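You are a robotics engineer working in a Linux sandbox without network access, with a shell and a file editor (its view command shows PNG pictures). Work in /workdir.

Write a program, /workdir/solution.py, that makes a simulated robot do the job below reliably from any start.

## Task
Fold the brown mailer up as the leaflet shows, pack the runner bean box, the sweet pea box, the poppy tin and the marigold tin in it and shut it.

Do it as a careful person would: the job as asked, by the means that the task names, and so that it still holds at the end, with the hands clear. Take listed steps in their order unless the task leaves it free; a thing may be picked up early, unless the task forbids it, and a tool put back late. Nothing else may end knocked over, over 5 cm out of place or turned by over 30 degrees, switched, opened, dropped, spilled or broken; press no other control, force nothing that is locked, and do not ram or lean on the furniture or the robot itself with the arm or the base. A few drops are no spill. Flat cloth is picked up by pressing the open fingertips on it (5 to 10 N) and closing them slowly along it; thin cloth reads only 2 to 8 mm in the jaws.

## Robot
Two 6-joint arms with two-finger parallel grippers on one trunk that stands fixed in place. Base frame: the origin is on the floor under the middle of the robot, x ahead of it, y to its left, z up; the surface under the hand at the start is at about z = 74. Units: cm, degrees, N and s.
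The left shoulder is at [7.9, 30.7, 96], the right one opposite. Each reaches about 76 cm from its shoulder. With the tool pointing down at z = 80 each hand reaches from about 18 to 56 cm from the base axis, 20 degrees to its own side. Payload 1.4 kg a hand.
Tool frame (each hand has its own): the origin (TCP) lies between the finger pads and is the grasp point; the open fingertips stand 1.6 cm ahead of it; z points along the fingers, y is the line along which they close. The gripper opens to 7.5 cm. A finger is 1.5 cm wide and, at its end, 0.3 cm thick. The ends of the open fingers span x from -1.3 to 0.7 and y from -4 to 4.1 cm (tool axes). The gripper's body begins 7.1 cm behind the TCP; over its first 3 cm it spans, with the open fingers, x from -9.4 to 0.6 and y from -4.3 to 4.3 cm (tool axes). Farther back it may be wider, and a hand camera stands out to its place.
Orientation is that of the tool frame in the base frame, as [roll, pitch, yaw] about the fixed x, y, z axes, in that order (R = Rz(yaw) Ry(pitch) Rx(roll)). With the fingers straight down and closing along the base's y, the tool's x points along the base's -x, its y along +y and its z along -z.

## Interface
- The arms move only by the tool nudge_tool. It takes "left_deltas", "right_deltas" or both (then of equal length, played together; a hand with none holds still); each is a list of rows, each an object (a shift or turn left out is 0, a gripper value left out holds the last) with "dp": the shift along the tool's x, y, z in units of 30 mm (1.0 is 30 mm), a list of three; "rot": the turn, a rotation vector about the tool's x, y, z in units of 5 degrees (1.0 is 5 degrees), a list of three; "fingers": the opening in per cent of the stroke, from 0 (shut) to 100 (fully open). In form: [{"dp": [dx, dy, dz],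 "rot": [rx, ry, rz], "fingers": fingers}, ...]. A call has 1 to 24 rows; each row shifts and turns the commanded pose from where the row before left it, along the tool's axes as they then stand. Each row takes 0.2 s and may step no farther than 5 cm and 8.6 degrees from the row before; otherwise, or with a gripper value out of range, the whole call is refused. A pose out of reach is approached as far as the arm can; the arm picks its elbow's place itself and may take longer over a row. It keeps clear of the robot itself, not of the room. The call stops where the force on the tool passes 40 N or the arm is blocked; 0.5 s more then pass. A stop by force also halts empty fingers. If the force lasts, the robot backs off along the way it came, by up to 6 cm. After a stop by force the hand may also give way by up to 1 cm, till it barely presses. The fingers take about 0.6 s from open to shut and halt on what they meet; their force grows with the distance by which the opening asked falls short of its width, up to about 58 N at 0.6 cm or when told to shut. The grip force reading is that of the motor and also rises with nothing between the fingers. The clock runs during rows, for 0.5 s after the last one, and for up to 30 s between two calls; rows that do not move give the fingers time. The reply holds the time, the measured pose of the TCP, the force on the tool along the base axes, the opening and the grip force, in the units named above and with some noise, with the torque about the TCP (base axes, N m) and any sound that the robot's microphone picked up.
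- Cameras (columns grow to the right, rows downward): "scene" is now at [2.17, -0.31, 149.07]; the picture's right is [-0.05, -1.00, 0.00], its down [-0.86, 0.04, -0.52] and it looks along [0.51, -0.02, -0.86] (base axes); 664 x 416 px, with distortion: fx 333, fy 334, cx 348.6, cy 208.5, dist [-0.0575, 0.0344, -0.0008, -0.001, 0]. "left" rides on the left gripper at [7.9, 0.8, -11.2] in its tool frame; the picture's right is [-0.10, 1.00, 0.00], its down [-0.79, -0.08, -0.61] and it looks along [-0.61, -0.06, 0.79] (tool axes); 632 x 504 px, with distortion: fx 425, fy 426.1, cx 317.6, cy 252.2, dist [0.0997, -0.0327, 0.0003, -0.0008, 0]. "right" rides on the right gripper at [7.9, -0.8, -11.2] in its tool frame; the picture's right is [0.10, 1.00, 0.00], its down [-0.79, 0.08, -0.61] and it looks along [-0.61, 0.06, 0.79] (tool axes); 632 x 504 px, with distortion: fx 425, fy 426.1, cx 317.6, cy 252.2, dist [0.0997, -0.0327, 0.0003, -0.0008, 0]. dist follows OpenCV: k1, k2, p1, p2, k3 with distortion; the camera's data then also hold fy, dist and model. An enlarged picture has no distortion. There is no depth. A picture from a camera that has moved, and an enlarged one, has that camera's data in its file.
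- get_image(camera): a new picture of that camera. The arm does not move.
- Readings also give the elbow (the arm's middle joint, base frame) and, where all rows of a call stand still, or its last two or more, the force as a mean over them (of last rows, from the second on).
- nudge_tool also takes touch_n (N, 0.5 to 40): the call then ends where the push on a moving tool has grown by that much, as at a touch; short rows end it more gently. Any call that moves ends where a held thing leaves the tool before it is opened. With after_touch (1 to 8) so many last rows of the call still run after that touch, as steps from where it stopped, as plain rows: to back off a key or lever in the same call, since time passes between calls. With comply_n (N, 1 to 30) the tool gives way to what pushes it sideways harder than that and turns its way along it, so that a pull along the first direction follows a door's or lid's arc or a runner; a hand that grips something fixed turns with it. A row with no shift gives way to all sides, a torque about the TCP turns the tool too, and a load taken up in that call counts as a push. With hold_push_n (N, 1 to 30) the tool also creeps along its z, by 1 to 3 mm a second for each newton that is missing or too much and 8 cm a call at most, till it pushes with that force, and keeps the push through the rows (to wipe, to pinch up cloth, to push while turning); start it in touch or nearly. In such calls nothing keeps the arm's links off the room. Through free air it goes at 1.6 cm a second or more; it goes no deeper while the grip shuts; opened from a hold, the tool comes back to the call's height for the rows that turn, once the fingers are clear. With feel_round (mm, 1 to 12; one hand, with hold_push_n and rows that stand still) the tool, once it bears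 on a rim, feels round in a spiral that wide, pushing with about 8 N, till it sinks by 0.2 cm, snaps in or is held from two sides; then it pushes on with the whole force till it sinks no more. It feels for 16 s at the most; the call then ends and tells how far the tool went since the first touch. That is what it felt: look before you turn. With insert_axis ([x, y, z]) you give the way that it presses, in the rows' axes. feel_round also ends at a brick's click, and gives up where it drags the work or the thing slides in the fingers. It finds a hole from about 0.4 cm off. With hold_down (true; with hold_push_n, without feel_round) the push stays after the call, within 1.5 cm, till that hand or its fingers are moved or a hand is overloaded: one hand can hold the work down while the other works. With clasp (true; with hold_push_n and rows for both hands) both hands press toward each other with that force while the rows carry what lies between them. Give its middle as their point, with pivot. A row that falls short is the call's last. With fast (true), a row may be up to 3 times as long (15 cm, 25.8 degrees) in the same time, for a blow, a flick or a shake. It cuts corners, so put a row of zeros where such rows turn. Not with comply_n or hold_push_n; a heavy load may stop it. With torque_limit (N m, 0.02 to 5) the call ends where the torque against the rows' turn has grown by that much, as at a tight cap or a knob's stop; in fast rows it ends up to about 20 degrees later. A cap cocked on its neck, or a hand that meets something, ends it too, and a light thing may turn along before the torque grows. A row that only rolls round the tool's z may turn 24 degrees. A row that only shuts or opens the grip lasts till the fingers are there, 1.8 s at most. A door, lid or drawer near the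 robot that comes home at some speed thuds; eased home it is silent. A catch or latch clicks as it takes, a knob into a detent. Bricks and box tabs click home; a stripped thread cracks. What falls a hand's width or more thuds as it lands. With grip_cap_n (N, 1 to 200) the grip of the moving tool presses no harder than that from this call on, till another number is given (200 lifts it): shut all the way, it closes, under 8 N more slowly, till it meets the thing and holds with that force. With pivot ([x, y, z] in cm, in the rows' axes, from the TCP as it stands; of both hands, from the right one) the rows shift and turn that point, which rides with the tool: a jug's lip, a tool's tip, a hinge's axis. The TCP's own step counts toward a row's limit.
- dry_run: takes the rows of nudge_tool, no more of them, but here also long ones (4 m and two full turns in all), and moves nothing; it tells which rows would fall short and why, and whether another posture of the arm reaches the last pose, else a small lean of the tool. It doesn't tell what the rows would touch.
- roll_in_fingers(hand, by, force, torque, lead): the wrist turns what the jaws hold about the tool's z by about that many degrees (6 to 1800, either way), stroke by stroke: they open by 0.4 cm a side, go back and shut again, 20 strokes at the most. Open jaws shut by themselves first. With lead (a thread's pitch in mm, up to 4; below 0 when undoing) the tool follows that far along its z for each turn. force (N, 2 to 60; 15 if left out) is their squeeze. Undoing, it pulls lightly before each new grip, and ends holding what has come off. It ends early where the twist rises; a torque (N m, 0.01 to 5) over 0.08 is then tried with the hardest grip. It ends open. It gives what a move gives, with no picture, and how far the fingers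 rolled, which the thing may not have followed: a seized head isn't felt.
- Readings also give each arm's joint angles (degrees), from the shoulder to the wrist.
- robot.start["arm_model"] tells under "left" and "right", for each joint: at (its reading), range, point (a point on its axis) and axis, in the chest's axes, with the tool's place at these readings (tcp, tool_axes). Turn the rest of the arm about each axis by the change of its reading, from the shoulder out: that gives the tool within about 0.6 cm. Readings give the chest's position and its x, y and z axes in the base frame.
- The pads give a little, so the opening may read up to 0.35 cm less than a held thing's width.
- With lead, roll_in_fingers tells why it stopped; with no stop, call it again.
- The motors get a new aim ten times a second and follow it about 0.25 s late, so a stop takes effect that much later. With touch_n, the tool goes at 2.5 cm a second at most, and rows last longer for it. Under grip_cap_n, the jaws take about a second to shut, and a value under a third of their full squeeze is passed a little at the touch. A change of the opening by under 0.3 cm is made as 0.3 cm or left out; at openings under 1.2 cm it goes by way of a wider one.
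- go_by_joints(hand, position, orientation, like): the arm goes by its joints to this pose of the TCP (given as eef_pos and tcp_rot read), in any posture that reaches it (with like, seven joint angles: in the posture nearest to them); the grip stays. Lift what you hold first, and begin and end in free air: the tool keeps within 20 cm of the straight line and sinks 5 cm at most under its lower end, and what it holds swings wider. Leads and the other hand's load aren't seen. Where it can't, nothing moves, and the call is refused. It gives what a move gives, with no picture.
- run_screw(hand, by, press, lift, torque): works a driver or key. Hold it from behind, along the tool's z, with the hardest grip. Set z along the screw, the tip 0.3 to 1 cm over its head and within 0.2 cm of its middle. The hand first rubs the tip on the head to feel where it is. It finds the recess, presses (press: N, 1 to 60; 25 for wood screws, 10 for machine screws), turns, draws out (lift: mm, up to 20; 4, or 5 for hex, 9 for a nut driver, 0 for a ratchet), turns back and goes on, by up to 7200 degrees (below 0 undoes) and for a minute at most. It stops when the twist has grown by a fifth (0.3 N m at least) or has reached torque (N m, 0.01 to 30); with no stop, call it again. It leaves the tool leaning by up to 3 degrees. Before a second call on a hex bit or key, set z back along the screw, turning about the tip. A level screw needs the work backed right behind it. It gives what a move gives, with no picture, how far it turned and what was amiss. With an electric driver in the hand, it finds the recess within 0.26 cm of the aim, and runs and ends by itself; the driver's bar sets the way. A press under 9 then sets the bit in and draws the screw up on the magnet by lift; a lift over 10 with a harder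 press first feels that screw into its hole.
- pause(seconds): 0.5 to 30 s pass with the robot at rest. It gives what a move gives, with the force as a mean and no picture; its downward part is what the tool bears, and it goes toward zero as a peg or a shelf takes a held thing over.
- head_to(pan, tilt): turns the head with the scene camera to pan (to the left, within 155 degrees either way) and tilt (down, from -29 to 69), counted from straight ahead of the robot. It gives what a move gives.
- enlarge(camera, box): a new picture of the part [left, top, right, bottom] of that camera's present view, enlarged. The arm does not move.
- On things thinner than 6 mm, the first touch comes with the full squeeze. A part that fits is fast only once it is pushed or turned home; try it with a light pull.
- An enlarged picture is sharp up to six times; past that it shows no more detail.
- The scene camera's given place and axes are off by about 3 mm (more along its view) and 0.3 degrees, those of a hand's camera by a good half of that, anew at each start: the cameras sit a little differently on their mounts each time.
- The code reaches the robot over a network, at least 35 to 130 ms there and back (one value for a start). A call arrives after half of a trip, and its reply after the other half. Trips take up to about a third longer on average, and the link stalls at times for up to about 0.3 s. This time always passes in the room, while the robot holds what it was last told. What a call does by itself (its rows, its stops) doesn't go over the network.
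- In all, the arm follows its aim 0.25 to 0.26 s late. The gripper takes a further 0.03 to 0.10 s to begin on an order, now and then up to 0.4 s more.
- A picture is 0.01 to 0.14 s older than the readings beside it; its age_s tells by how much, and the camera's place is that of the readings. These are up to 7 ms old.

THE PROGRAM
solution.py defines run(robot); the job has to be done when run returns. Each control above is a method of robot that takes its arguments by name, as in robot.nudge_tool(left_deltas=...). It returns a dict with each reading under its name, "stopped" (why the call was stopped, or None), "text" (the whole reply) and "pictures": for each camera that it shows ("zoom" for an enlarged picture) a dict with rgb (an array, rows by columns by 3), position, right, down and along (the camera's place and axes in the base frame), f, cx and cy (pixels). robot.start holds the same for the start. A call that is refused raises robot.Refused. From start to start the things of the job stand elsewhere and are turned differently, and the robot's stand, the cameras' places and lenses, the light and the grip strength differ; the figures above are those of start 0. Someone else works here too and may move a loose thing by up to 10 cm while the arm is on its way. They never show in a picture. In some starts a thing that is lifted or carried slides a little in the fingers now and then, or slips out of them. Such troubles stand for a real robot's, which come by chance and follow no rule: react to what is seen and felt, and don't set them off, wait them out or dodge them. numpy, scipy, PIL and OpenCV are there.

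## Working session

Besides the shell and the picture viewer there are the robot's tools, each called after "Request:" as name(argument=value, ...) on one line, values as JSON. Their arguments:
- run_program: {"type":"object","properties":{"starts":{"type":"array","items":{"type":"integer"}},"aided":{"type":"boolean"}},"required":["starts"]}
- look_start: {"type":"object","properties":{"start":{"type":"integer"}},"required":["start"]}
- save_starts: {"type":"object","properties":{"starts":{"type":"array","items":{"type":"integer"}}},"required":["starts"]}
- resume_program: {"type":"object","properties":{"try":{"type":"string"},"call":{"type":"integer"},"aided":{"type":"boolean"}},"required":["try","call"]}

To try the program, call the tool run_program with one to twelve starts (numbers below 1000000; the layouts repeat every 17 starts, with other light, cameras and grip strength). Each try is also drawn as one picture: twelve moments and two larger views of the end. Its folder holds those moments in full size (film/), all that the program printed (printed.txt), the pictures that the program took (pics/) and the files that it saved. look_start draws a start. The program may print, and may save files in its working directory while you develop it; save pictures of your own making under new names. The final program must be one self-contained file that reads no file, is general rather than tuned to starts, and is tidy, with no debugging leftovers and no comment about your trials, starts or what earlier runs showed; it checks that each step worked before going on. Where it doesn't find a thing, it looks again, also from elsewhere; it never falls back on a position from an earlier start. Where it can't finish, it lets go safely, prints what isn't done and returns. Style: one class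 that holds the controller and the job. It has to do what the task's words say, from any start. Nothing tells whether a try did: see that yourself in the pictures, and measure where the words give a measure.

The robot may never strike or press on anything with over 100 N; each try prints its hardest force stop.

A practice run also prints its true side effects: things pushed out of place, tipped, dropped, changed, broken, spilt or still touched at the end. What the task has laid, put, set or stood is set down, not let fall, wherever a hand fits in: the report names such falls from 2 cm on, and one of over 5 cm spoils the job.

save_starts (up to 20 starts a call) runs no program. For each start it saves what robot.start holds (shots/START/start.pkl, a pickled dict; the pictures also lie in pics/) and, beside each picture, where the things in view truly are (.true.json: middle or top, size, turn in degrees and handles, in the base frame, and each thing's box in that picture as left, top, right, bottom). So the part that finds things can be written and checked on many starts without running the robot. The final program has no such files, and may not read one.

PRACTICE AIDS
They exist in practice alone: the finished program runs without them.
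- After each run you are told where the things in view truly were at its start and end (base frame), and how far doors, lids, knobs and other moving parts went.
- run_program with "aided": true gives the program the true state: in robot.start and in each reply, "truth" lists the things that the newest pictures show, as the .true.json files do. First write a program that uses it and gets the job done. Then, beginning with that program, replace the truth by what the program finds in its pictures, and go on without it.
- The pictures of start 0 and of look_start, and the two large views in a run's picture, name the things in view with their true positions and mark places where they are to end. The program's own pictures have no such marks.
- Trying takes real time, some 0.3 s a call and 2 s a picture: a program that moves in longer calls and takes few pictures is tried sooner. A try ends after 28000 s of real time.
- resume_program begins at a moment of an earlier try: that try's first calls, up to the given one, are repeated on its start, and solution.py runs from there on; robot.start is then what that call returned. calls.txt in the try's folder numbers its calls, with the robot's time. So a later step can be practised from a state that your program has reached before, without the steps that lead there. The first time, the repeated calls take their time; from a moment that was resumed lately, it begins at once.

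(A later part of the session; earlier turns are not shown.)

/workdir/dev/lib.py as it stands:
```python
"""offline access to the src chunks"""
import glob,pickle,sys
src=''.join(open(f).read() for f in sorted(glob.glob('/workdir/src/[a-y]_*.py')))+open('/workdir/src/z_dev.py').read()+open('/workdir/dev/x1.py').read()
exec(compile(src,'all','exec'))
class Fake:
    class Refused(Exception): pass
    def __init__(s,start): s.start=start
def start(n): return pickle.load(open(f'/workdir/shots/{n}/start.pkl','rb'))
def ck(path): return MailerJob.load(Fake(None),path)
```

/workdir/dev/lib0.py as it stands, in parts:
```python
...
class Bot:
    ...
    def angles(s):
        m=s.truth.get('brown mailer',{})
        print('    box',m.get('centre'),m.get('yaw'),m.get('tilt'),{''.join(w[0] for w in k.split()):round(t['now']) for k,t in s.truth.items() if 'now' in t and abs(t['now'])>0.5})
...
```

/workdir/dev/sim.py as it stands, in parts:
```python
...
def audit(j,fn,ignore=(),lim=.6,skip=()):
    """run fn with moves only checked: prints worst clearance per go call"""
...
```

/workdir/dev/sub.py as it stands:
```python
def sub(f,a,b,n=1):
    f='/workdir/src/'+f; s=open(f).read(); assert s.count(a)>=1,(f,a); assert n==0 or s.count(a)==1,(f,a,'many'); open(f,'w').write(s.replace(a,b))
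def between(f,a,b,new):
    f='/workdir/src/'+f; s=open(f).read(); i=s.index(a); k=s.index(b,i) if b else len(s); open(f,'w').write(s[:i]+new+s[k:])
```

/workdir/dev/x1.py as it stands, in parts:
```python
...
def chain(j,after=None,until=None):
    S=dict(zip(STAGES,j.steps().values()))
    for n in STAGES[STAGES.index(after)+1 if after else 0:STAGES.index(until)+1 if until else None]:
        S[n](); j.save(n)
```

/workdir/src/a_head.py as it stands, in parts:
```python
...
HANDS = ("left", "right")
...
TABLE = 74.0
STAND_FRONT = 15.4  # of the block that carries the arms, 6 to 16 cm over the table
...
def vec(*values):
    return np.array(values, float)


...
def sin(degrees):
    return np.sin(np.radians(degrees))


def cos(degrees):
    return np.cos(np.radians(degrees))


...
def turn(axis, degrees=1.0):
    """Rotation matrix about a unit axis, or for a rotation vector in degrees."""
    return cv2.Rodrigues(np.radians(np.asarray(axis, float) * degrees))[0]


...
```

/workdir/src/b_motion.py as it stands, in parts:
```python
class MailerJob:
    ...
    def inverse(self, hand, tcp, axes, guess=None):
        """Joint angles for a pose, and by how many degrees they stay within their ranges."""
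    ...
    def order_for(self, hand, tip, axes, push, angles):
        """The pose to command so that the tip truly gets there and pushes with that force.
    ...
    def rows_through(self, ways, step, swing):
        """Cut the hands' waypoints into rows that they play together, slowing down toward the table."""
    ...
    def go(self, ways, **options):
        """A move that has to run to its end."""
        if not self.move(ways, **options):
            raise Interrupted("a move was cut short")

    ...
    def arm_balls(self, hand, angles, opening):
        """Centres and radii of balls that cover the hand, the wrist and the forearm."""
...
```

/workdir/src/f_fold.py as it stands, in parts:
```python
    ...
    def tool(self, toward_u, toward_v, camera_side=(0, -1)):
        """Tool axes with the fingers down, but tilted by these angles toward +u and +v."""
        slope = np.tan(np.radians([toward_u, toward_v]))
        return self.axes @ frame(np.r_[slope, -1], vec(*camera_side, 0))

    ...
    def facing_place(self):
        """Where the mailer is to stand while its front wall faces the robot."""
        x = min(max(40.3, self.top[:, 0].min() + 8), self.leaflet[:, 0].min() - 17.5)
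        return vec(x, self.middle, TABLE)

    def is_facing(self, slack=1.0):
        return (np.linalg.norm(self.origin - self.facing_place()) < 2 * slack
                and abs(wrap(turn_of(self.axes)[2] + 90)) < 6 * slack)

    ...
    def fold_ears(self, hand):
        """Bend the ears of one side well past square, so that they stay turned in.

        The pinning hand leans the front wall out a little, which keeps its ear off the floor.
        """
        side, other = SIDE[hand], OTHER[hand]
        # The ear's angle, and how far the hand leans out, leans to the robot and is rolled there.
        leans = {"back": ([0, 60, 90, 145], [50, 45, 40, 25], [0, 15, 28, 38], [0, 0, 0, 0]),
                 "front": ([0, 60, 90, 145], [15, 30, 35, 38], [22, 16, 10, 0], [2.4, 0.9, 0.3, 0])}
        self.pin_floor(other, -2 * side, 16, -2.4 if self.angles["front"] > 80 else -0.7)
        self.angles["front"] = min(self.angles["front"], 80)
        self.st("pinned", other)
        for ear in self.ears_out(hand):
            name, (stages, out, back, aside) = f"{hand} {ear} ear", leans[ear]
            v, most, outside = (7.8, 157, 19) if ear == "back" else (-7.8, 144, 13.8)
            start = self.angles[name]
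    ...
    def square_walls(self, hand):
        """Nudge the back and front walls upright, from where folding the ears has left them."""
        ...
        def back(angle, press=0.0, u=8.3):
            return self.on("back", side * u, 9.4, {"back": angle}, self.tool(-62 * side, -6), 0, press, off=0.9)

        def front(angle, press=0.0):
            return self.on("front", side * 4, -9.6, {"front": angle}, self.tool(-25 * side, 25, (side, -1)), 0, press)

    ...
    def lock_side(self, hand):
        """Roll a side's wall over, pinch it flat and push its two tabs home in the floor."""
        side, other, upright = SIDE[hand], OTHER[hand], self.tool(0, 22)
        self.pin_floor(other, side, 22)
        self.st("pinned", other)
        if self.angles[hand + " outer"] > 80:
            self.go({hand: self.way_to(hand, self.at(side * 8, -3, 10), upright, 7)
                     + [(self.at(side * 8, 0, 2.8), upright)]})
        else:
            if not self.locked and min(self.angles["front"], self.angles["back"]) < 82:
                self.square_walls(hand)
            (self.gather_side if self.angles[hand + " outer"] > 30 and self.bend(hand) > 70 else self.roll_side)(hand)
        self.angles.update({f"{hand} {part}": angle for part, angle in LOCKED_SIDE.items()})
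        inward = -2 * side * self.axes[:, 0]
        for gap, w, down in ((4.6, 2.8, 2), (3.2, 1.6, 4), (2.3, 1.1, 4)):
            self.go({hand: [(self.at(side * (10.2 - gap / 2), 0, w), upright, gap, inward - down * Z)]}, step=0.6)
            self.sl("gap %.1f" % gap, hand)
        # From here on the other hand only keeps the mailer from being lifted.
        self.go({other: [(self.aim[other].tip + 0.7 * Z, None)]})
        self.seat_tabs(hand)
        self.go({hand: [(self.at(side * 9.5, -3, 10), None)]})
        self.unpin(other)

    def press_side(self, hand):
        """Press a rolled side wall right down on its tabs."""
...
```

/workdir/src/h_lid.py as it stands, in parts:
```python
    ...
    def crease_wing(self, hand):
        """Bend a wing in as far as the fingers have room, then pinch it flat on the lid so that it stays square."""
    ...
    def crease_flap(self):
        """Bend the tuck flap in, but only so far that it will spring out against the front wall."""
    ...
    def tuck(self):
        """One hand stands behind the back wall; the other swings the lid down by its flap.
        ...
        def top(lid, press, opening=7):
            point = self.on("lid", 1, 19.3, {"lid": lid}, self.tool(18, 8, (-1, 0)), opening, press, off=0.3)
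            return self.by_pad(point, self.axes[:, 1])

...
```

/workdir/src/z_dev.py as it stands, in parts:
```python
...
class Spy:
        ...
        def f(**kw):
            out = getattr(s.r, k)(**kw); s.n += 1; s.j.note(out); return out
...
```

```bash
cd /workdir; cat >> dev/sim.py <<'E'
def board_audit(j,fn,foot,lim=2.5):
    """worst distance of the arms from a board leaning 25 deg whose foot is at x=foot, and from the stand"""
    import inspect
    class R:
        def __getattr__(s,k): return lambda **kw: j.reply
    j.robot=R(); j.st=lambda *a,**k:None; j.sl=j.st; j.log=j.st; j.look=j.st; j.face_robot=j.st
    Q={}
    def move(ways,step=4.0,swing=8.0,**o):
        line=[f.lineno for f in inspect.stack() if f.function not in('move','go')][0]
        rows=j.rows_through(ways,max(step,2.5),swing); worst={}
        for h in rows:
            for i,r in enumerate(rows[h]):
                j.aim[h]=r if r.opening is not None else r._replace(opening=j.aim[h].opening)
                j.command[h],Q[h]=j.order_for(h,r.tip,r.axes,np.zeros(3),Q.get(h,vec(0,40,90,30,90,0)))
                c,rad=j.arm_balls(h,Q[h],j.aim[h].opening or 0)
                lo,hi=j.chain[h]['range'].T
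                for k,d in (('board',((foot-c[:,0])*cos(25)+(c[:,2]-TABLE)*sin(25)-rad).min()),('stand',(np.hypot(np.maximum(c[:,0]-STAND_FRONT,0),np.maximum(np.abs(c[:,2]-85)-5.5,0))-rad).min()),('margin',min((Q[h]-lo).min(),(hi-Q[h]).min())-2.5)):
                    if d<lim and d<worst.get((h,k),(9,))[0]: worst[h,k]=d,i+1,len(rows[h])
        if worst: print('  >',src.split('\n')[line-1].strip()[:70],'|',', '.join('%s %s %.1f@%d/%d'%(h[0],k,*v) for (h,k),v in worst.items()))
        return True
    j.move=move; j.joints=lambda h,pose=None: j.inverse(h,*(pose or j.command[h]),Q.get(h))[0]
    for h in HANDS:
        if j.aim[h].opening is None: j.aim[h]=j.aim[h]._replace(opening=0)
    fn()
E
cat > /tmp/a3.py <<'E'
exec(open('/workdir/dev/sim.py').read())
def prep(stage,x,foot):
    j=ck('088_start47/'+stage); j.origin=vec(x,3.6,74); j.axes=turn(Z,-90); j.lag=lambda h:np.zeros(3)
    j.leaflet=j.leaflet+(foot-57.5,0); return j
for x,foot in eval(sys.argv[1]):
  print('=====',x,foot)
  for h in HANDS:
    j=prep('walls',x,foot); j.angles.update(back=68); board_audit(j,lambda:j.fold_ears(h),foot)
    j=prep('ears',x,foot); j.lift_edge=lambda *a:None; j.seat_tabs=lambda h:None;  board_audit(j,lambda:(j.lock_side(h),j.press_side(h)),foot)
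    j=prep('pack',x,foot); j.gap=lambda h:.3;  board_audit(j,lambda:j.crease_wing(h),foot)
  j=prep('pack',x,foot); j.gap=lambda h:.3;  board_audit(j,lambda:j.crease_flap(),foot)
  j=prep('crease',x,foot); j.gap=lambda h:.3;  board_audit(j,lambda:j.tuck(),foot)
E
python3 /tmp/a3.py "[(40.3,57.5),(38,57.5),(35.5,55)]"
```

```text
===== 40.3 57.5
  > self.go({hand: self.way_to(hand, first.tip + clear + 8 * Z, first.axes | l board -2.6@18/20
  > self.go({hand: [behind(a, np.clip(a / 10, 0, 2.3)) for a in (start, 25 | l board -0.3@1/11
  > self.go({hand: self.way_to(hand, self.at(side * 19, 3, 7), back(0).axe | l board -3.6@16/18
  > self.go({hand: [back(70), back(92, 3.5)]}, step=1) | l board -0.8@1/3
  > self.go({hand: [back(90), back(70)]}, step=0.5) | l board -0.8@3/3
  > self.go({hand: [back(65, u=16), (self.at(side * 17, -4, 9), front(0).a | l board -1.5@2/18
  > self.go({hand: self.way_to(hand, first.tip + clear + 8 * Z, first.axes | r board -2.9@17/19
  > self.go({hand: [behind(a, np.clip(a / 10, 0, 2.3)) for a in (start, 25 | r board -0.4@1/11
  > self.go({hand: self.way_to(hand, self.at(side * 19, 3, 7), back(0).axe | r board -3.9@15/17
  > self.go({hand: [back(70), back(92, 3.5)]}, step=1) | r board -0.5@1/3
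  > self.go({hand: [back(90), back(70)]}, step=0.5) | r board -0.5@3/3
  > self.go({hand: [back(65, u=16), (self.at(side * 17, -4, 9), front(0).a | r board -1.9@2/18
  > self.go({"right": self.way_to("right", stop(u=16, v=7).tip + 5 * Z, st | r board -0.9@15/22
  > self.go({"left": [flap(lid, angle, opening, press)], "right": [stop(pu | r board 1.5@1/2
  > self.go({"left": [flap(lid, angle, opening, press)], "right": [stop(pu | r board 1.5@1/2
  > self.go({"left": [flap(lid, angle, opening, press)], "right": [stop(pu | r board 1.5@1/2
  > self.go({"left": [flap(lid, angle, opening, press)], "right": [stop(pu | r board 1.5@1/1
  > self.go({"left": [flap(lid, 112, 4.1, press)], "right": [stop(4)]}, st | r board 1.5@1/1
  > self.go({"left": [flap(lid, 112, 4.1, press)], "right": [stop(4)]}, st | r board 1.5@1/1
  > self.go({"left": [flap(lid, 112, 4.1, press)], "right": [stop(4)]}, st | r board 1.5@1/1
  > self.go({"left": [flap(lid, 112, 4.1, press)], "right": [stop(4)]}, st | r board 1.5@1/1
  > self.go({"left": [flap(lid, 112, 4.1, press)], "right": [stop(4)]}, st | r board 1.5@1/1
  > self.go({"left": [flap(lid, 112, 4.1, press)], "right": [stop(4)]}, st | r board 1.5@1/1
  > self.go({"left": [top(72, 4, 4.2), top(74, 4)], "right": [stop(2), sto | r board 1.5@1/5
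  > self.go({"left": [top(90, 0), top(50, 0)], "right": [stop(v=7.9), stop | r board -0.9@11/11
===== 38 57.5
  > self.go({hand: self.way_to(hand, inside - 10 * axes[:, 2], axes, 0) +  | r stand 2.4@15/26
  > self.go({hand: self.way_to(hand, first.tip + clear + 8 * Z, first.axes | l board -0.6@16/18
  > self.go({hand: [behind(a, np.clip(a / 10, 0, 2.3)) for a in (start, 25 | l board 1.8@1/11
  > self.go({hand: [(tip, axes), (tip + Z, axes), (inside, axes), (inside  | r stand 2.2@11/11
  > self.go({hand: self.way_to(hand, inside - 10 * axes[:, 2], axes, 0) +  | r stand 2.4@17/30
  > self.go({hand: self.way_to(hand, self.at(side * 19, 3, 7), back(0).axe | l board -1.5@15/17
  > self.go({hand: [back(70), back(92, 3.5)]}, step=1) | l board 1.3@1/3
  > self.go({hand: [back(90), back(70)]}, step=0.5) | l board 1.3@3/3
  > self.go({hand: [back(65, u=16), (self.at(side * 17, -4, 9), front(0).a | l board 0.5@2/18, l stand 0.3@18/18
  > self.go({hand: [front(70), front(91, 2)]}, step=1) | l stand 1.7@1/2
  > self.go({hand: [front(70)]}, step=0.6) | l stand 1.7@1/1
  > self.go({hand: [(front(55).tip + 8 * Z, None)]}) | l stand 1.2@2/2
  > self.go({hand: self.way_to(hand, *edge(50, 4)[:3])}) | l stand 1.9@1/13
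  > self.go({hand: [(tip, axes), (tip + Z, axes), (inside, axes), (inside  | r stand 2.2@6/6
  > self.go({hand: self.way_to(hand, inside - 10 * axes[:, 2], axes, 0) +  | l stand 1.4@13/24
  > self.go({hand: self.way_to(hand, first.tip + clear + 8 * Z, first.axes | r board -0.8@16/18
  > self.go({hand: [behind(a, np.clip(a / 10, 0, 2.3)) for a in (start, 25 | r board 1.7@1/11
  > self.go({hand: [(tip, axes), (tip + Z, axes), (inside, axes), (inside  | l stand 1.3@11/11
  > self.go({hand: self.way_to(hand, inside - 10 * axes[:, 2], axes, 0) +  | l stand 1.4@15/28
  > self.go({hand: self.way_to(hand, self.at(side * 19, 3, 7), back(0).axe | r board -1.9@18/20
  > self.go({hand: [back(70), back(92, 3.5)]}, step=1) | r board 1.7@1/3
  > self.go({hand: [back(90), back(70)]}, step=0.5) | r board 1.7@3/3
  > self.go({hand: [back(65, u=16), (self.at(side * 17, -4, 9), front(0).a | r board 0.2@2/18, r stand 1.3@18/18
  > self.go({hand: [(front(55).tip + 8 * Z, None)]}) | r stand 2.1@2/2
  > self.go({hand: [(tip, axes), (tip + Z, axes), (inside, axes), (inside  | l stand 1.3@6/6
  > self.go({"right": self.way_to("right", stop(u=16, v=7).tip + 5 * Z, st | r board 1.2@15/22
  > self.go({"left": [top(90, 0), top(50, 0)], "right": [stop(v=7.9), stop | r board 1.2@11/11
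===== 35.5 55
  > self.go({hand: self.way_to(hand, inside - 10 * axes[:, 2], axes, 0) +  | r stand -0.0@17/28
  > self.go({hand: self.way_to(hand, first.tip + clear + 8 * Z, first.axes | l board -0.6@16/18
  > self.go({hand: [behind(a, np.clip(a / 10, 0, 2.3)) for a in (start, 25 | l board 1.8@1/11
  > self.go({hand: self.way_to(hand, first.tip + clear + 8 * Z, first.axes | l stand 0.4@17/18
  > self.go({hand: [behind(a, np.clip(a / 10, 0, 2.3)) for a in (start, 25 | l stand 1.9@1/17
  > self.go({hand: [(tip, axes), (tip + Z, axes), (inside, axes), (inside  | r stand 0.1@11/11
  > self.go({hand: self.way_to(hand, inside - 10 * axes[:, 2], axes, 0) +  | r stand -0.0@17/30
  > self.go({hand: self.way_to(hand, self.at(side * 19, 3, 7), back(0).axe | l board -1.5@15/17
  > self.go({hand: [back(70), back(92, 3.5)]}, step=1) | l board 1.3@1/3
  > self.go({hand: [back(90), back(70)]}, step=0.5) | l board 1.3@3/3
  > self.go({hand: [back(65, u=16), (self.at(side * 17, -4, 9), front(0).a | l board 0.5@2/18, l stand -2.2@18/18
  > self.go({hand: [front(70), front(91, 2)]}, step=1) | l stand -0.8@1/2
  > self.go({hand: [front(70)]}, step=0.6) | l stand -0.8@1/1
  > self.go({hand: [(front(55).tip + 8 * Z, None)]}) | l stand -1.2@1/2
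  > self.go({hand: self.way_to(hand, *edge(50, 4)[:3])}) | l stand 0.7@1/11
  > self.go({hand: [(self.at(side * 9.5, -3, 10), None)]}) | l stand 1.8@2/3
  > self.go({hand: [(tip, axes), (tip + Z, axes), (inside, axes), (inside  | r stand 0.1@6/6
  > if self.move({hand: self.way_to(hand, top.tip + 3 * Z, top.axes, 0) +  | l stand 1.9@1/19
  > self.go({hand: self.way_to(hand, inside - 10 * axes[:, 2], axes, 0) +  | l stand -0.9@14/25
  > self.go({hand: self.way_to(hand, first.tip + clear + 8 * Z, first.axes | r board -0.8@22/24
  > self.go({hand: [behind(a, np.clip(a / 10, 0, 2.3)) for a in (start, 25 | r board 1.7@1/11
  > self.go({hand: self.way_to(hand, first.tip + clear + 8 * Z, first.axes | r stand 1.3@24/25
  > self.go({hand: [(tip, axes), (tip + Z, axes), (inside, axes), (inside  | l stand -0.6@11/11
  > self.go({hand: self.way_to(hand, inside - 10 * axes[:, 2], axes, 0) +  | l stand -0.9@15/28
  > self.go({hand: self.way_to(hand, self.at(side * 19, 3, 7), back(0).axe | r board -1.8@17/19
  > self.go({hand: [back(70), back(92, 3.5)]}, step=1) | r board 1.8@1/3
  > self.go({hand: [back(90), back(70)]}, step=0.5) | r board 1.8@3/3
  > self.go({hand: [back(65, u=16), (self.at(side * 17, -4, 9), front(0).a | r board 0.2@2/18, r stand -1.2@18/18
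  > self.go({hand: [front(70), front(91, 2)]}, step=1) | r stand 0.2@1/2
  > self.go({hand: [front(70)]}, step=0.6) | r stand 0.2@1/1
  > self.go({hand: [(front(55).tip + 8 * Z, None)]}) | r stand -0.2@1/2
  > self.go({hand: self.way_to(hand, *edge(50, 4)[:3])}) | r stand 1.3@1/12
  > self.go({hand: [(tip, axes), (tip + Z, axes), (inside, axes), (inside  | l stand -0.6@6/6
  > self.go({"right": self.way_to("right", stop(u=16, v=7).tip + 5 * Z, st | r board 1.3@21/30
  > self.go({"left": [top(90, 0), top(50, 0)], "right": [stop(v=7.9), stop | r board 1.3@11/11
```

```bash
cd /workdir; grep -n -B14 -A8 "INTERR" runs/088_start36/log.txt | cut -c1-250; cat runs/088_start36/stops.txt | grep -B24 -A6 "40 N" | cut -c1-420 | tail -34; grep -h "pinned" runs/088_start*/log.txt | grep -o "F(.*)" | tr '\n' ' '
```

```text
42-[429/176] behind {rbe:85 rfe:106 bw:68 fw:71 lbe:96} l(-13.8 -9.7 2.2) F(-2 -1 2) box -0.0 -0.5 0.1/0
43-[433/177] left front ear {rbe:85 rfe:102 bw:68 fw:82 lfe:170 lbe:96} l(-6.5 -4.6 3.1) F(-1 1 1) box -0.0 -0.5 0.1/0
44-[456/183] LOOK5 41.2 -3.4/-85 front:82 back:66 lfe:98 lbe:98 rfe:105 rbe:88 mis 0.000 | err 0.1 0.4/1 
45-[456/183] CHECKPOINT ears 088_start36 call 183
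46-[469/186] pinned {rbe:85 rfe:102 bw:68 fw:82 lfe:103 lbe:96} l(0.0 -1.8 0.2) F(-6 -6 24) box -0.1 -0.4 0.1/-1
47-[485/193] square {rbe:85 rfe:102 bw:87 fw:85 lfe:103 lbe:96} box -0.1 -0.4 0.1/0
48-[494/197] lift 8 lag -0.13 {rwt:14 riw:34 rbe:85 rfe:102 bw:87 fw:85 lfe:103 lbe:96} r(18.4 -0.1 4.7) F(7 1 4) box -0.1 -0.4 0.1/0
49-[499/199] ramp {riw:13 rbe:85 rfe:102 bw:87 fw:85 lfe:103 lbe:96} r(23.8 0.2 0.9) F(0 -1 1) box -0.1 -0.4 0.1/0
50-[505/201] up {rwt:13 row:90 riw:27 rbe:90 rfe:102 bw:86 fw:85 lfe:103 lbe:96} r(11.6 -0.2 7.1) F(2 2 0) box -0.1 -0.4 0.1/0
51-[507/202] over {rwt:76 row:90 riw:39 rbe:91 rfe:103 bw:86 fw:86 lfe:103 lbe:96} r(9.7 -0.1 4.1) F(-0 -0 5) box -0.1 -0.4 0.1/0
52-[508/203] gap 4.6 gap 4.62 grip 1 o90.4 t91.7 i40.8 f86 b86 (7.7 -0.2 2.9) Fz 4 
53-[510/204] gap 3.2 gap 3.10 grip 4 o90.3 t97.7 i57.2 f86 b86 (8.5 -0.2 1.7) Fz 2 
54-[511/205] gap 2.3 gap 2.33 grip 19 o90.4 t86.7 i75.9 f85 b86 (8.8 -0.3 1.5) Fz 12 
55-[511/206] !! ['stopped in row 2 (left hand): the force on the tool passed its limit at 40 N (the readings are from after the ']
56:[511/206] INTERRUPTED a move was cut short
57-[520/211] LOOK6 41.2 -2.8/-87 front:83 back:85 lfe:98 lbe:100 rfe:88 rbe:87 ro:48 rt:76 ri:23 mis 0.000 | err -0.0 0.6/0 rt:51 ri:48
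58-[535/214] pinned {row:51 riw:48 rbe:85 rfe:88 bw:85 fw:85 lfe:103 lbe:96} l(-0.2 -1.8 -0.2) F(-7 -4 25) box 0.0 -0.6 0.1/0
59-[539/215] astride {rwt:51 row:51 riw:48 rbe:85 rfe:88 bw:85 fw:85 lfe:103 lbe:96} r(11.1 -0.0 6.0) F(1 2 1) box 0.0 -0.6 0.1/0
60-[540/216] (70, 38, 7.5, 2) {rwt:51 row:74 riw:48 rbe:87 rfe:88 bw:85 fw:85 lfe:103 lbe:96} r(8.6 -0.2 7.0) F(-0 0 -1) box 0.0 -0.6 0.1/0
61-[541/217] (90, 35, 7.5, 3.5) {rwt:51 row:90 riw:48 rbe:91 rfe:91 bw:85 fw:85 lfe:103 lbe:96} r(7.0 -0.2 7.1) F(4 1 1) box 0.0 -0.6 0.1/0
62-[542/218] (90, 30, 4.4, 3.5) {rwt:51 row:91 riw:48 rbe:95 rfe:96 bw:85 fw:85 lfe:103 lbe:96} r(8.2 -0.2 6.2) F(3 2 -0) box 0.0 -0.6 0.1/0
63-[544/219] (90, 12, 4.4, 3.5) {rwt:53 row:91 riw:49 rbe:95 rfe:96 bw:85 fw:85 lfe:103 lbe:96} r(7.8 -0.2 5.5) F(5 -2 -2) box 0.0 -0.6 0.1/0
64-[544/220] (90, 0, 4.4, 3) {rwt:59 row:91 riw:54 rbe:95 rfe:96 bw:85 fw:85 lfe:103 lbe:96} r(7.7 -0.2 5.1) F(4 -0 3) box 0.0 -0.6 0.1/0
right_joint angles: [30.8, 34.2, 0.0, 125.7, -16.8, 75.4, 43.0]
right_elbow: [20.5, -21.39, 117.81]
left joints allow a turn about the tool's z of: [30.0, -80.0]
chest position: [-0.01, 0.01, 96.0]
chest axes: [[1.0, 0.0, 0.0], [0.0, 1.0, 0.0], [0.0, 0.0, 1.0]]
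head pan, tilt: [0.1, 62.0]
stops so far: 1, the hardest at 40 N
stopped in row 2 (left hand): the held thing left the tool; the commanded pose is now the measured one
{'left': (array([40.26,  6.06, 75.1 ]), array([ 0.37,  0.02, -0.93]), array([ 0.13, -2.  , -4.  ])), 'right': (array([40.07, -2.02, 74.5 ]), array([ 0.37,  0.48, -0.79]), array([  0.,   0., -13.]))}
call 260
time: 629.0
left_eef_pos: [38.9, 5.99, 77.13]
left_tcp_rot: [-179.5, 21.3, -179.2]
left_ft_force: [-0.3, 0.1, 0.5]
left_moment: [0.03, -0.03, 0.0]
left_finger_gap: 1.71
left_gripper_force: 0.9
left_joint angles: [37.7, 35.9, 0.0, 107.6, 19.2, 102.6, 36.5]
left_elbow: [19.8, 19.3, 117.39]
right_eef_pos: [38.26, -2.6, 76.45]
right_tcp_rot: [146.3, 17.9, 167.2]
right_ft_force: [0.0, -0.5, -1.0]
right_moment: [0.01, 0.05, -0.01]
right_finger_gap: 0.0
right_gripper_force: 37.2
right_joint angles: [31.4, 34.2, 0.0, 125.3, -15.2, 77.3, 42.9]
right_elbow: [20.39, -21.22, 117.8]
left joints allow a turn about the tool's z of: [40.0, -80.0]
chest position: [-0.01, 0.01, 96.0]
chest axes: [[1.0, 0.0, 0.0], [0.0, 1.0, 0.0], [0.0, 0.0, 1.0]]
head pan, tilt: [0.1, 62.0]
stops so far: 1, the hardest at 40 N
stopped in row 4 (left hand): the held thing left the tool; the commanded pose is now the measured one
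{'left': (array([40.23,  6.61, 76.1 ]), array([ 0.37,  0.02, -0.93]), array([0., 0., 0.])), 'right': (array([40.07, -2.02, 75.2 ]), array([ 0.37,  0.48, -0.79]), array([0., 0., 0.]))}
F(-5 -3 23) F(-5 -3 23) F(4 -3 22) F(-6 -4 23) F(7 -7 24) F(-3 -3 25) F(3 -2 20) F(-4 -2 24) F(5 -3 25) F(-4 -4 23) F(4 -4 24) F(-6 -6 24) F(-7 -4 25) F(4 -4 25) F(-5 -3 23) F(1 -2 22) F(-6 -1 24) F(2 -1 25) F(-5 -3 24) F(2 -1 21) F(-6 -3 26) F(6 -5 27) F(-3 -2 23) F(1 -2 23) F(-5 -2 26) F(4 -2 25) F(-8 -5 24) F(0 2 20) F(-4 -2 23) F(5 -4 25) F(-5 -3 24) F(4 -1 19) F(5 -4 25) F(2 -3 23) F(-6 -2 24) F(8 -7 26) 
```

```bash
cd /workdir; python3 - <<'E'
exec(open('/workdir/dev/sub.py').read())
f='f_fold.py'
sub(f,'''leans = {"back": ([0, 60, 90, 145], [50, 45, 40, 25], [0, 15, 28, 38], [0, 0, 0, 0]),''','''leans = {"back": ([0, 60, 90, 145], [50, 45, 40, 25], [14, 18, 28, 38], [0, 0, 0, 0]),''')
sub(f,'''self.tool(-62 * side, -6), 0, press, off=0.9)''','''self.tool(-62 * side, 16), 0, press, off=1.1)''')
sub(f,'''self.tool(-25 * side, 25, (side, -1)), 0, press)''','''self.tool(-25 * side, 18, (side, -1)), 0, press)''')
sub(f,'''        self.go({other: [(self.aim[other].tip + 0.7 * Z, None)]})''','''        self.move({other: [(self.aim[other].tip + 0.7 * Z, None)]})''')
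sub(f,'''        x = min(max(40.3, self.top[:, 0].min() + 8), self.leaflet[:, 0].min() - 17.5)
        return vec(x, self.middle, TABLE)

    def is_facing(self, slack=1.0):
        return (np.linalg.norm(self.origin - self.facing_place()) < 2 * slack
''','''        return vec(min(max(40.3, self.top[:, 0].min() + 8), self.farthest() - 1.2), self.middle, TABLE)

    def farthest(self):
        """How far out the mailer may stand and leave the wrists room in front of the leaflet."""
        return max(self.leaflet[:, 0].min() - 19, 39.5)

    def is_facing(self, slack=1.0):
        return (np.linalg.norm(self.origin - self.facing_place()) < 2 * slack and self.origin[0] < self.farthest()
''')
E
python3 /tmp/a3.py "[(38.3,57.5)]" | grep -v "r board 3"; cat > /tmp/a1.py <<'E'
exec(open('/workdir/dev/sim.py').read())
for h in HANDS:
  for ang in (dict(front=85,back=82),dict(front=74,back=66,**{h+' front ear':40,h+' back ear':50})):
    j=ck('088_start47/walls'); j.origin[0]=38.3; j.angles.update(ang); j.st=lambda *a:None; j.lag=lambda h:np.zeros(3)
    print(' ',h,ang); audit(j,lambda:j.fold_ears(h),ignore=('ear',),lim=.8)
  j=ck('088_start47/ears'); j.origin[0]=38.3; print('square',j.angles['back']); audit(j,lambda:j.square_walls(h),lim=.8)
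E
python3 /tmp/a1.py
```

```text
===== 38.3 57.5
  > self.go({hand: self.way_to(hand, first.tip + clear + 8 * Z, first.axes | l board 2.3@14/16
  > self.go({hand: [(tip, axes), (tip + Z, axes), (inside, axes), (inside  | r stand 2.5@11/11
  > self.go({hand: self.way_to(hand, self.at(side * 19, 3, 7), back(0).axe | l board 1.8@14/16
  > self.go({hand: [back(65, u=16), (self.at(side * 17, -4, 9), front(0).a | l stand 1.6@18/18
  > self.go({hand: self.way_to(hand, inside - 10 * axes[:, 2], axes, 0) +  | l stand 1.7@13/24
  > self.go({hand: self.way_to(hand, first.tip + clear + 8 * Z, first.axes | r board 1.6@23/25
  > self.go({hand: [(tip, axes), (tip + Z, axes), (inside, axes), (inside  | l stand 1.6@11/11
  > self.go({hand: self.way_to(hand, inside - 10 * axes[:, 2], axes, 0) +  | l stand 1.7@15/28
  > self.go({hand: self.way_to(hand, self.at(side * 19, 3, 7), back(0).axe | r board 1.6@19/21
  > self.go({hand: [(tip, axes), (tip + Z, axes), (inside, axes), (inside  | l stand 1.6@6/6
  > self.go({"right": self.way_to("right", stop(u=16, v=7).tip + 5 * Z, st | r board 0.9@15/22
  > self.go({"left": [top(90, 0), top(50, 0)], "right": [stop(v=7.9), stop | r board 0.9@11/11
  left {'front': 85, 'back': 82}
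  > self.go({hand: self.way_to(hand, inside - 10  | r cam/plate 2.8@15/26, r finger/front -0.2@26/26, r body/front -0.3@26/26, r body/rfe -0.5@26/26, r finger/floor -0.2@26/26
  > self.go({hand: [behind(a, np.clip(a / 10, 0,  | l finger/lw 0.0@10/10, l body/lw 0.2@6/10, l finger/lid 0.4@10/10
  left {'front': 74, 'back': 66, 'left front ear': 40, 'left back ear': 50}
  > self.go({hand: self.way_to(hand, inside - 10  | r cam/plate 2.8@15/26, r finger/floor -0.2@26/26
square 68.0
  > self.go({hand: self.way_to(hand, self.at(side | l finger/lw 0.5@16/16, l body/lw -0.1@16/16
  > self.go({hand: [back(70), back(92, 3.5)]}, st | l finger/back -1.5@2/3, l finger/lbe -1.8@2/3, l finger/lw -1.3@3/3, l finger/lid 0.4@3/3
  > self.go({hand: [back(65, u=16), (self.at(side | l cam/plate 1.2@16/18, l finger/front 0.1@18/18
  > self.go({hand: [front(70), front(91, 2)]}, st | l finger/front -0.8@2/2
  right {'front': 85, 'back': 82}
  > self.go({hand: self.way_to(hand, inside - 10  | l cam/plate 2.2@13/24, l finger/front -0.7@24/24, l body/front -1.0@24/24, l body/lfe -1.0@24/24, l finger/floor -0.2@24/24
  > self.go({hand: [behind(a, np.clip(a / 10, 0,  | r finger/rw -0.7@10/10, r body/rw -0.0@10/10, r finger/lid -0.2@10/10, r body/lid 0.6@10/10
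  right {'front': 74, 'back': 66, 'right front ear': 40, 'right back ear': 50}
  > self.go({hand: self.way_to(hand, inside - 10  | l cam/plate 2.2@13/24, l finger/floor -0.2@24/24
square 68.0
  > self.go({hand: self.way_to(hand, self.at(side | r body/rw 0.3@21/21
  > self.go({hand: [back(70), back(92, 3.5)]}, st | r finger/back -1.5@2/3, r finger/rbe -1.8@2/3, r finger/rw -0.2@3/3, r finger/lid 0.4@3/3
  > self.go({hand: [back(65, u=16), (self.at(side | r cam/plate 2.5@16/18, r finger/front -0.0@18/18
  > self.go({hand: [front(70), front(91, 2)]}, st | r finger/front -1.1@1/2
```

```bash
cd /workdir; python3 - <<'E'
exec(open('/workdir/dev/sub.py').read())
f='f_fold.py'
sub(f,'''self.tool(-62 * side, 16), 0, press, off=1.1)''','''self.tool(-66 * side, 18), 0, press, off=1.1)''')
E
python3 /tmp/a3.py "[(38.3,57.5)]" | grep "side \* 19"; python3 /tmp/a1.py | grep -A2 square; cat dev/x1.py; cat dev/e35.py; cat dev/b.sh
```

```text
  > self.go({hand: self.way_to(hand, self.at(side * 19, 3, 7), back(0).axe | l board 1.2@14/16
  > self.go({hand: self.way_to(hand, self.at(side * 19, 3, 7), back(0).axe | r board 1.2@19/21
square 68.0
  > self.go({hand: self.way_to(hand, self.at(side | l body/lw 0.5@16/16
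  > self.go({hand: [back(70), back(92, 3.5)]}, st | l finger/back -1.5@2/3, l finger/lbe -1.8@2/3, l finger/lw -0.0@3/3, l finger/lid 0.5@3/3
--
square 68.0
  > self.go({hand: [back(70), back(92, 3.5)]}, st | r finger/back -1.4@2/3, r finger/rbe -1.8@2/3, r finger/rw 0.1@3/3, r finger/lid 0.5@3/3
  > self.go({hand: [back(65, u=16), (self.at(side | r cam/plate 2.5@16/18, r finger/front -0.0@18/18
STAGES='prep clear walls ears side1 side2 pack crease shut'.split()
def lean(toward,deg,x): return frame(-Z*cos(deg)+toward*sin(deg),x)
def uvw(j,h): return j.axes.T@(j.tip(h)[0]-j.origin)
def guarded(f):
    def run(robot):
        import traceback
        try: f(robot)
        except Exception as e:
            open('log.txt','a').write(traceback.format_exc()); print('FAILED',repr(e))
        cv2.imwrite('end.png',robot.enlarge(camera='scene',box=[170,60,520,330])['pictures']['zoom']['rgb'][:,:,::-1])
    return run
def chain(j,after=None,until=None):
    S=dict(zip(STAGES,j.steps().values()))
    for n in STAGES[STAGES.index(after)+1 if after else 0:STAGES.index(until)+1 if until else None]:
        S[n](); j.save(n)
@guarded
def run(robot):
    chain(MailerJob.fresh(robot))
#!/bin/bash
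cd /workdir; cat src/[a-y]_*.py src/z_dev.py dev/x1.py "$@" > solution.py; python3 -m py_compile solution.py && python3 -c "exec(open('solution.py').read())"
```

```bash
cd /workdir; grep -h "set down" runs/0[5-8]*/log.txt | awk '{print $4}' | sort | uniq -c; grep "set down False" runs/0[5-8]*/log.txt | head; grep -h "\] in " runs/0[78]*/log.txt | awk '{$1="";print}' | python3 -c "
import sys,re
import numpy as np
rows=[]
for l in sys.stdin:
    m=re.search(r'true \[(.*?)\] (\S+) (\S+)',l)
    if m:
        v=[float(x) for x in m[1].split()]; rows.append((max(abs(v[0]),abs(v[1])),l.strip()))
rows.sort(reverse=True); print(len(rows)); print('\n'.join(r[1] for r in rows[:8]))
"; grep -il "slid\|slip" runs/*/stops.txt runs/*/printed.txt runs/*/calls.txt 2>/dev/null | head
```

```text
      7 False
    254 True
runs/060_start16/log.txt:[127/101] set down False 0.0 [-0.1 -0.  -0.2]
runs/069_start3/log.txt:[80/65] set down False 0.0 [ 0.  -0.1  0.1]
runs/069_start3/log.txt:[106/85] set down False 0.02 [ 0.1  0.1 -0.1]
runs/073_start7/log.txt:[107/79] set down False 0.0 [-0.1 -0.  -0.1]
runs/088_start35/log.txt:[652/279] set down False 0.97 [0. 0. 0.]
runs/088_start43/log.txt:[706/313] set down False 2.49 [0. 0. 0.]
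runs/088_start46/log.txt:[91/74] set down False 2.51 [0. 0. 0.]
111
in poppy tin 1.00 None true [45.6 -2.8 -1.5] 152.0 0
in poppy tin 1.00 None true [45.6 -2.8 -1.5] 152.0 0
in marigold tin 2.40 None true [40.1 11.9 -1.3] -9.0 0
in marigold tin 2.39 None true [40.1 11.9 -1.3] -9.0 0
in poppy tin 1.00 None true [29. 3.7 -1.5] 158.0 0
in poppy tin 1.00 None true [29. 3.7 -1.5] 158.0 0
in marigold tin 0.17 [ 0.2 -0.5 0. ] true [ 0.1 -1.4 0.8] 2.0 0
in sweet pea box 0.14 [-0.3 0.1 0. ] true [-0.4 -1.1 0.9] 0.0 0
runs/002_start0/printed.txt
runs/060_start11/printed.txt
runs/062_start6/printed.txt
runs/069_start1/printed.txt
```

```bash
cd /workdir; dev/b.sh dev/e35.py; cp -r src bak/src_089
```

```text
(no output)
```

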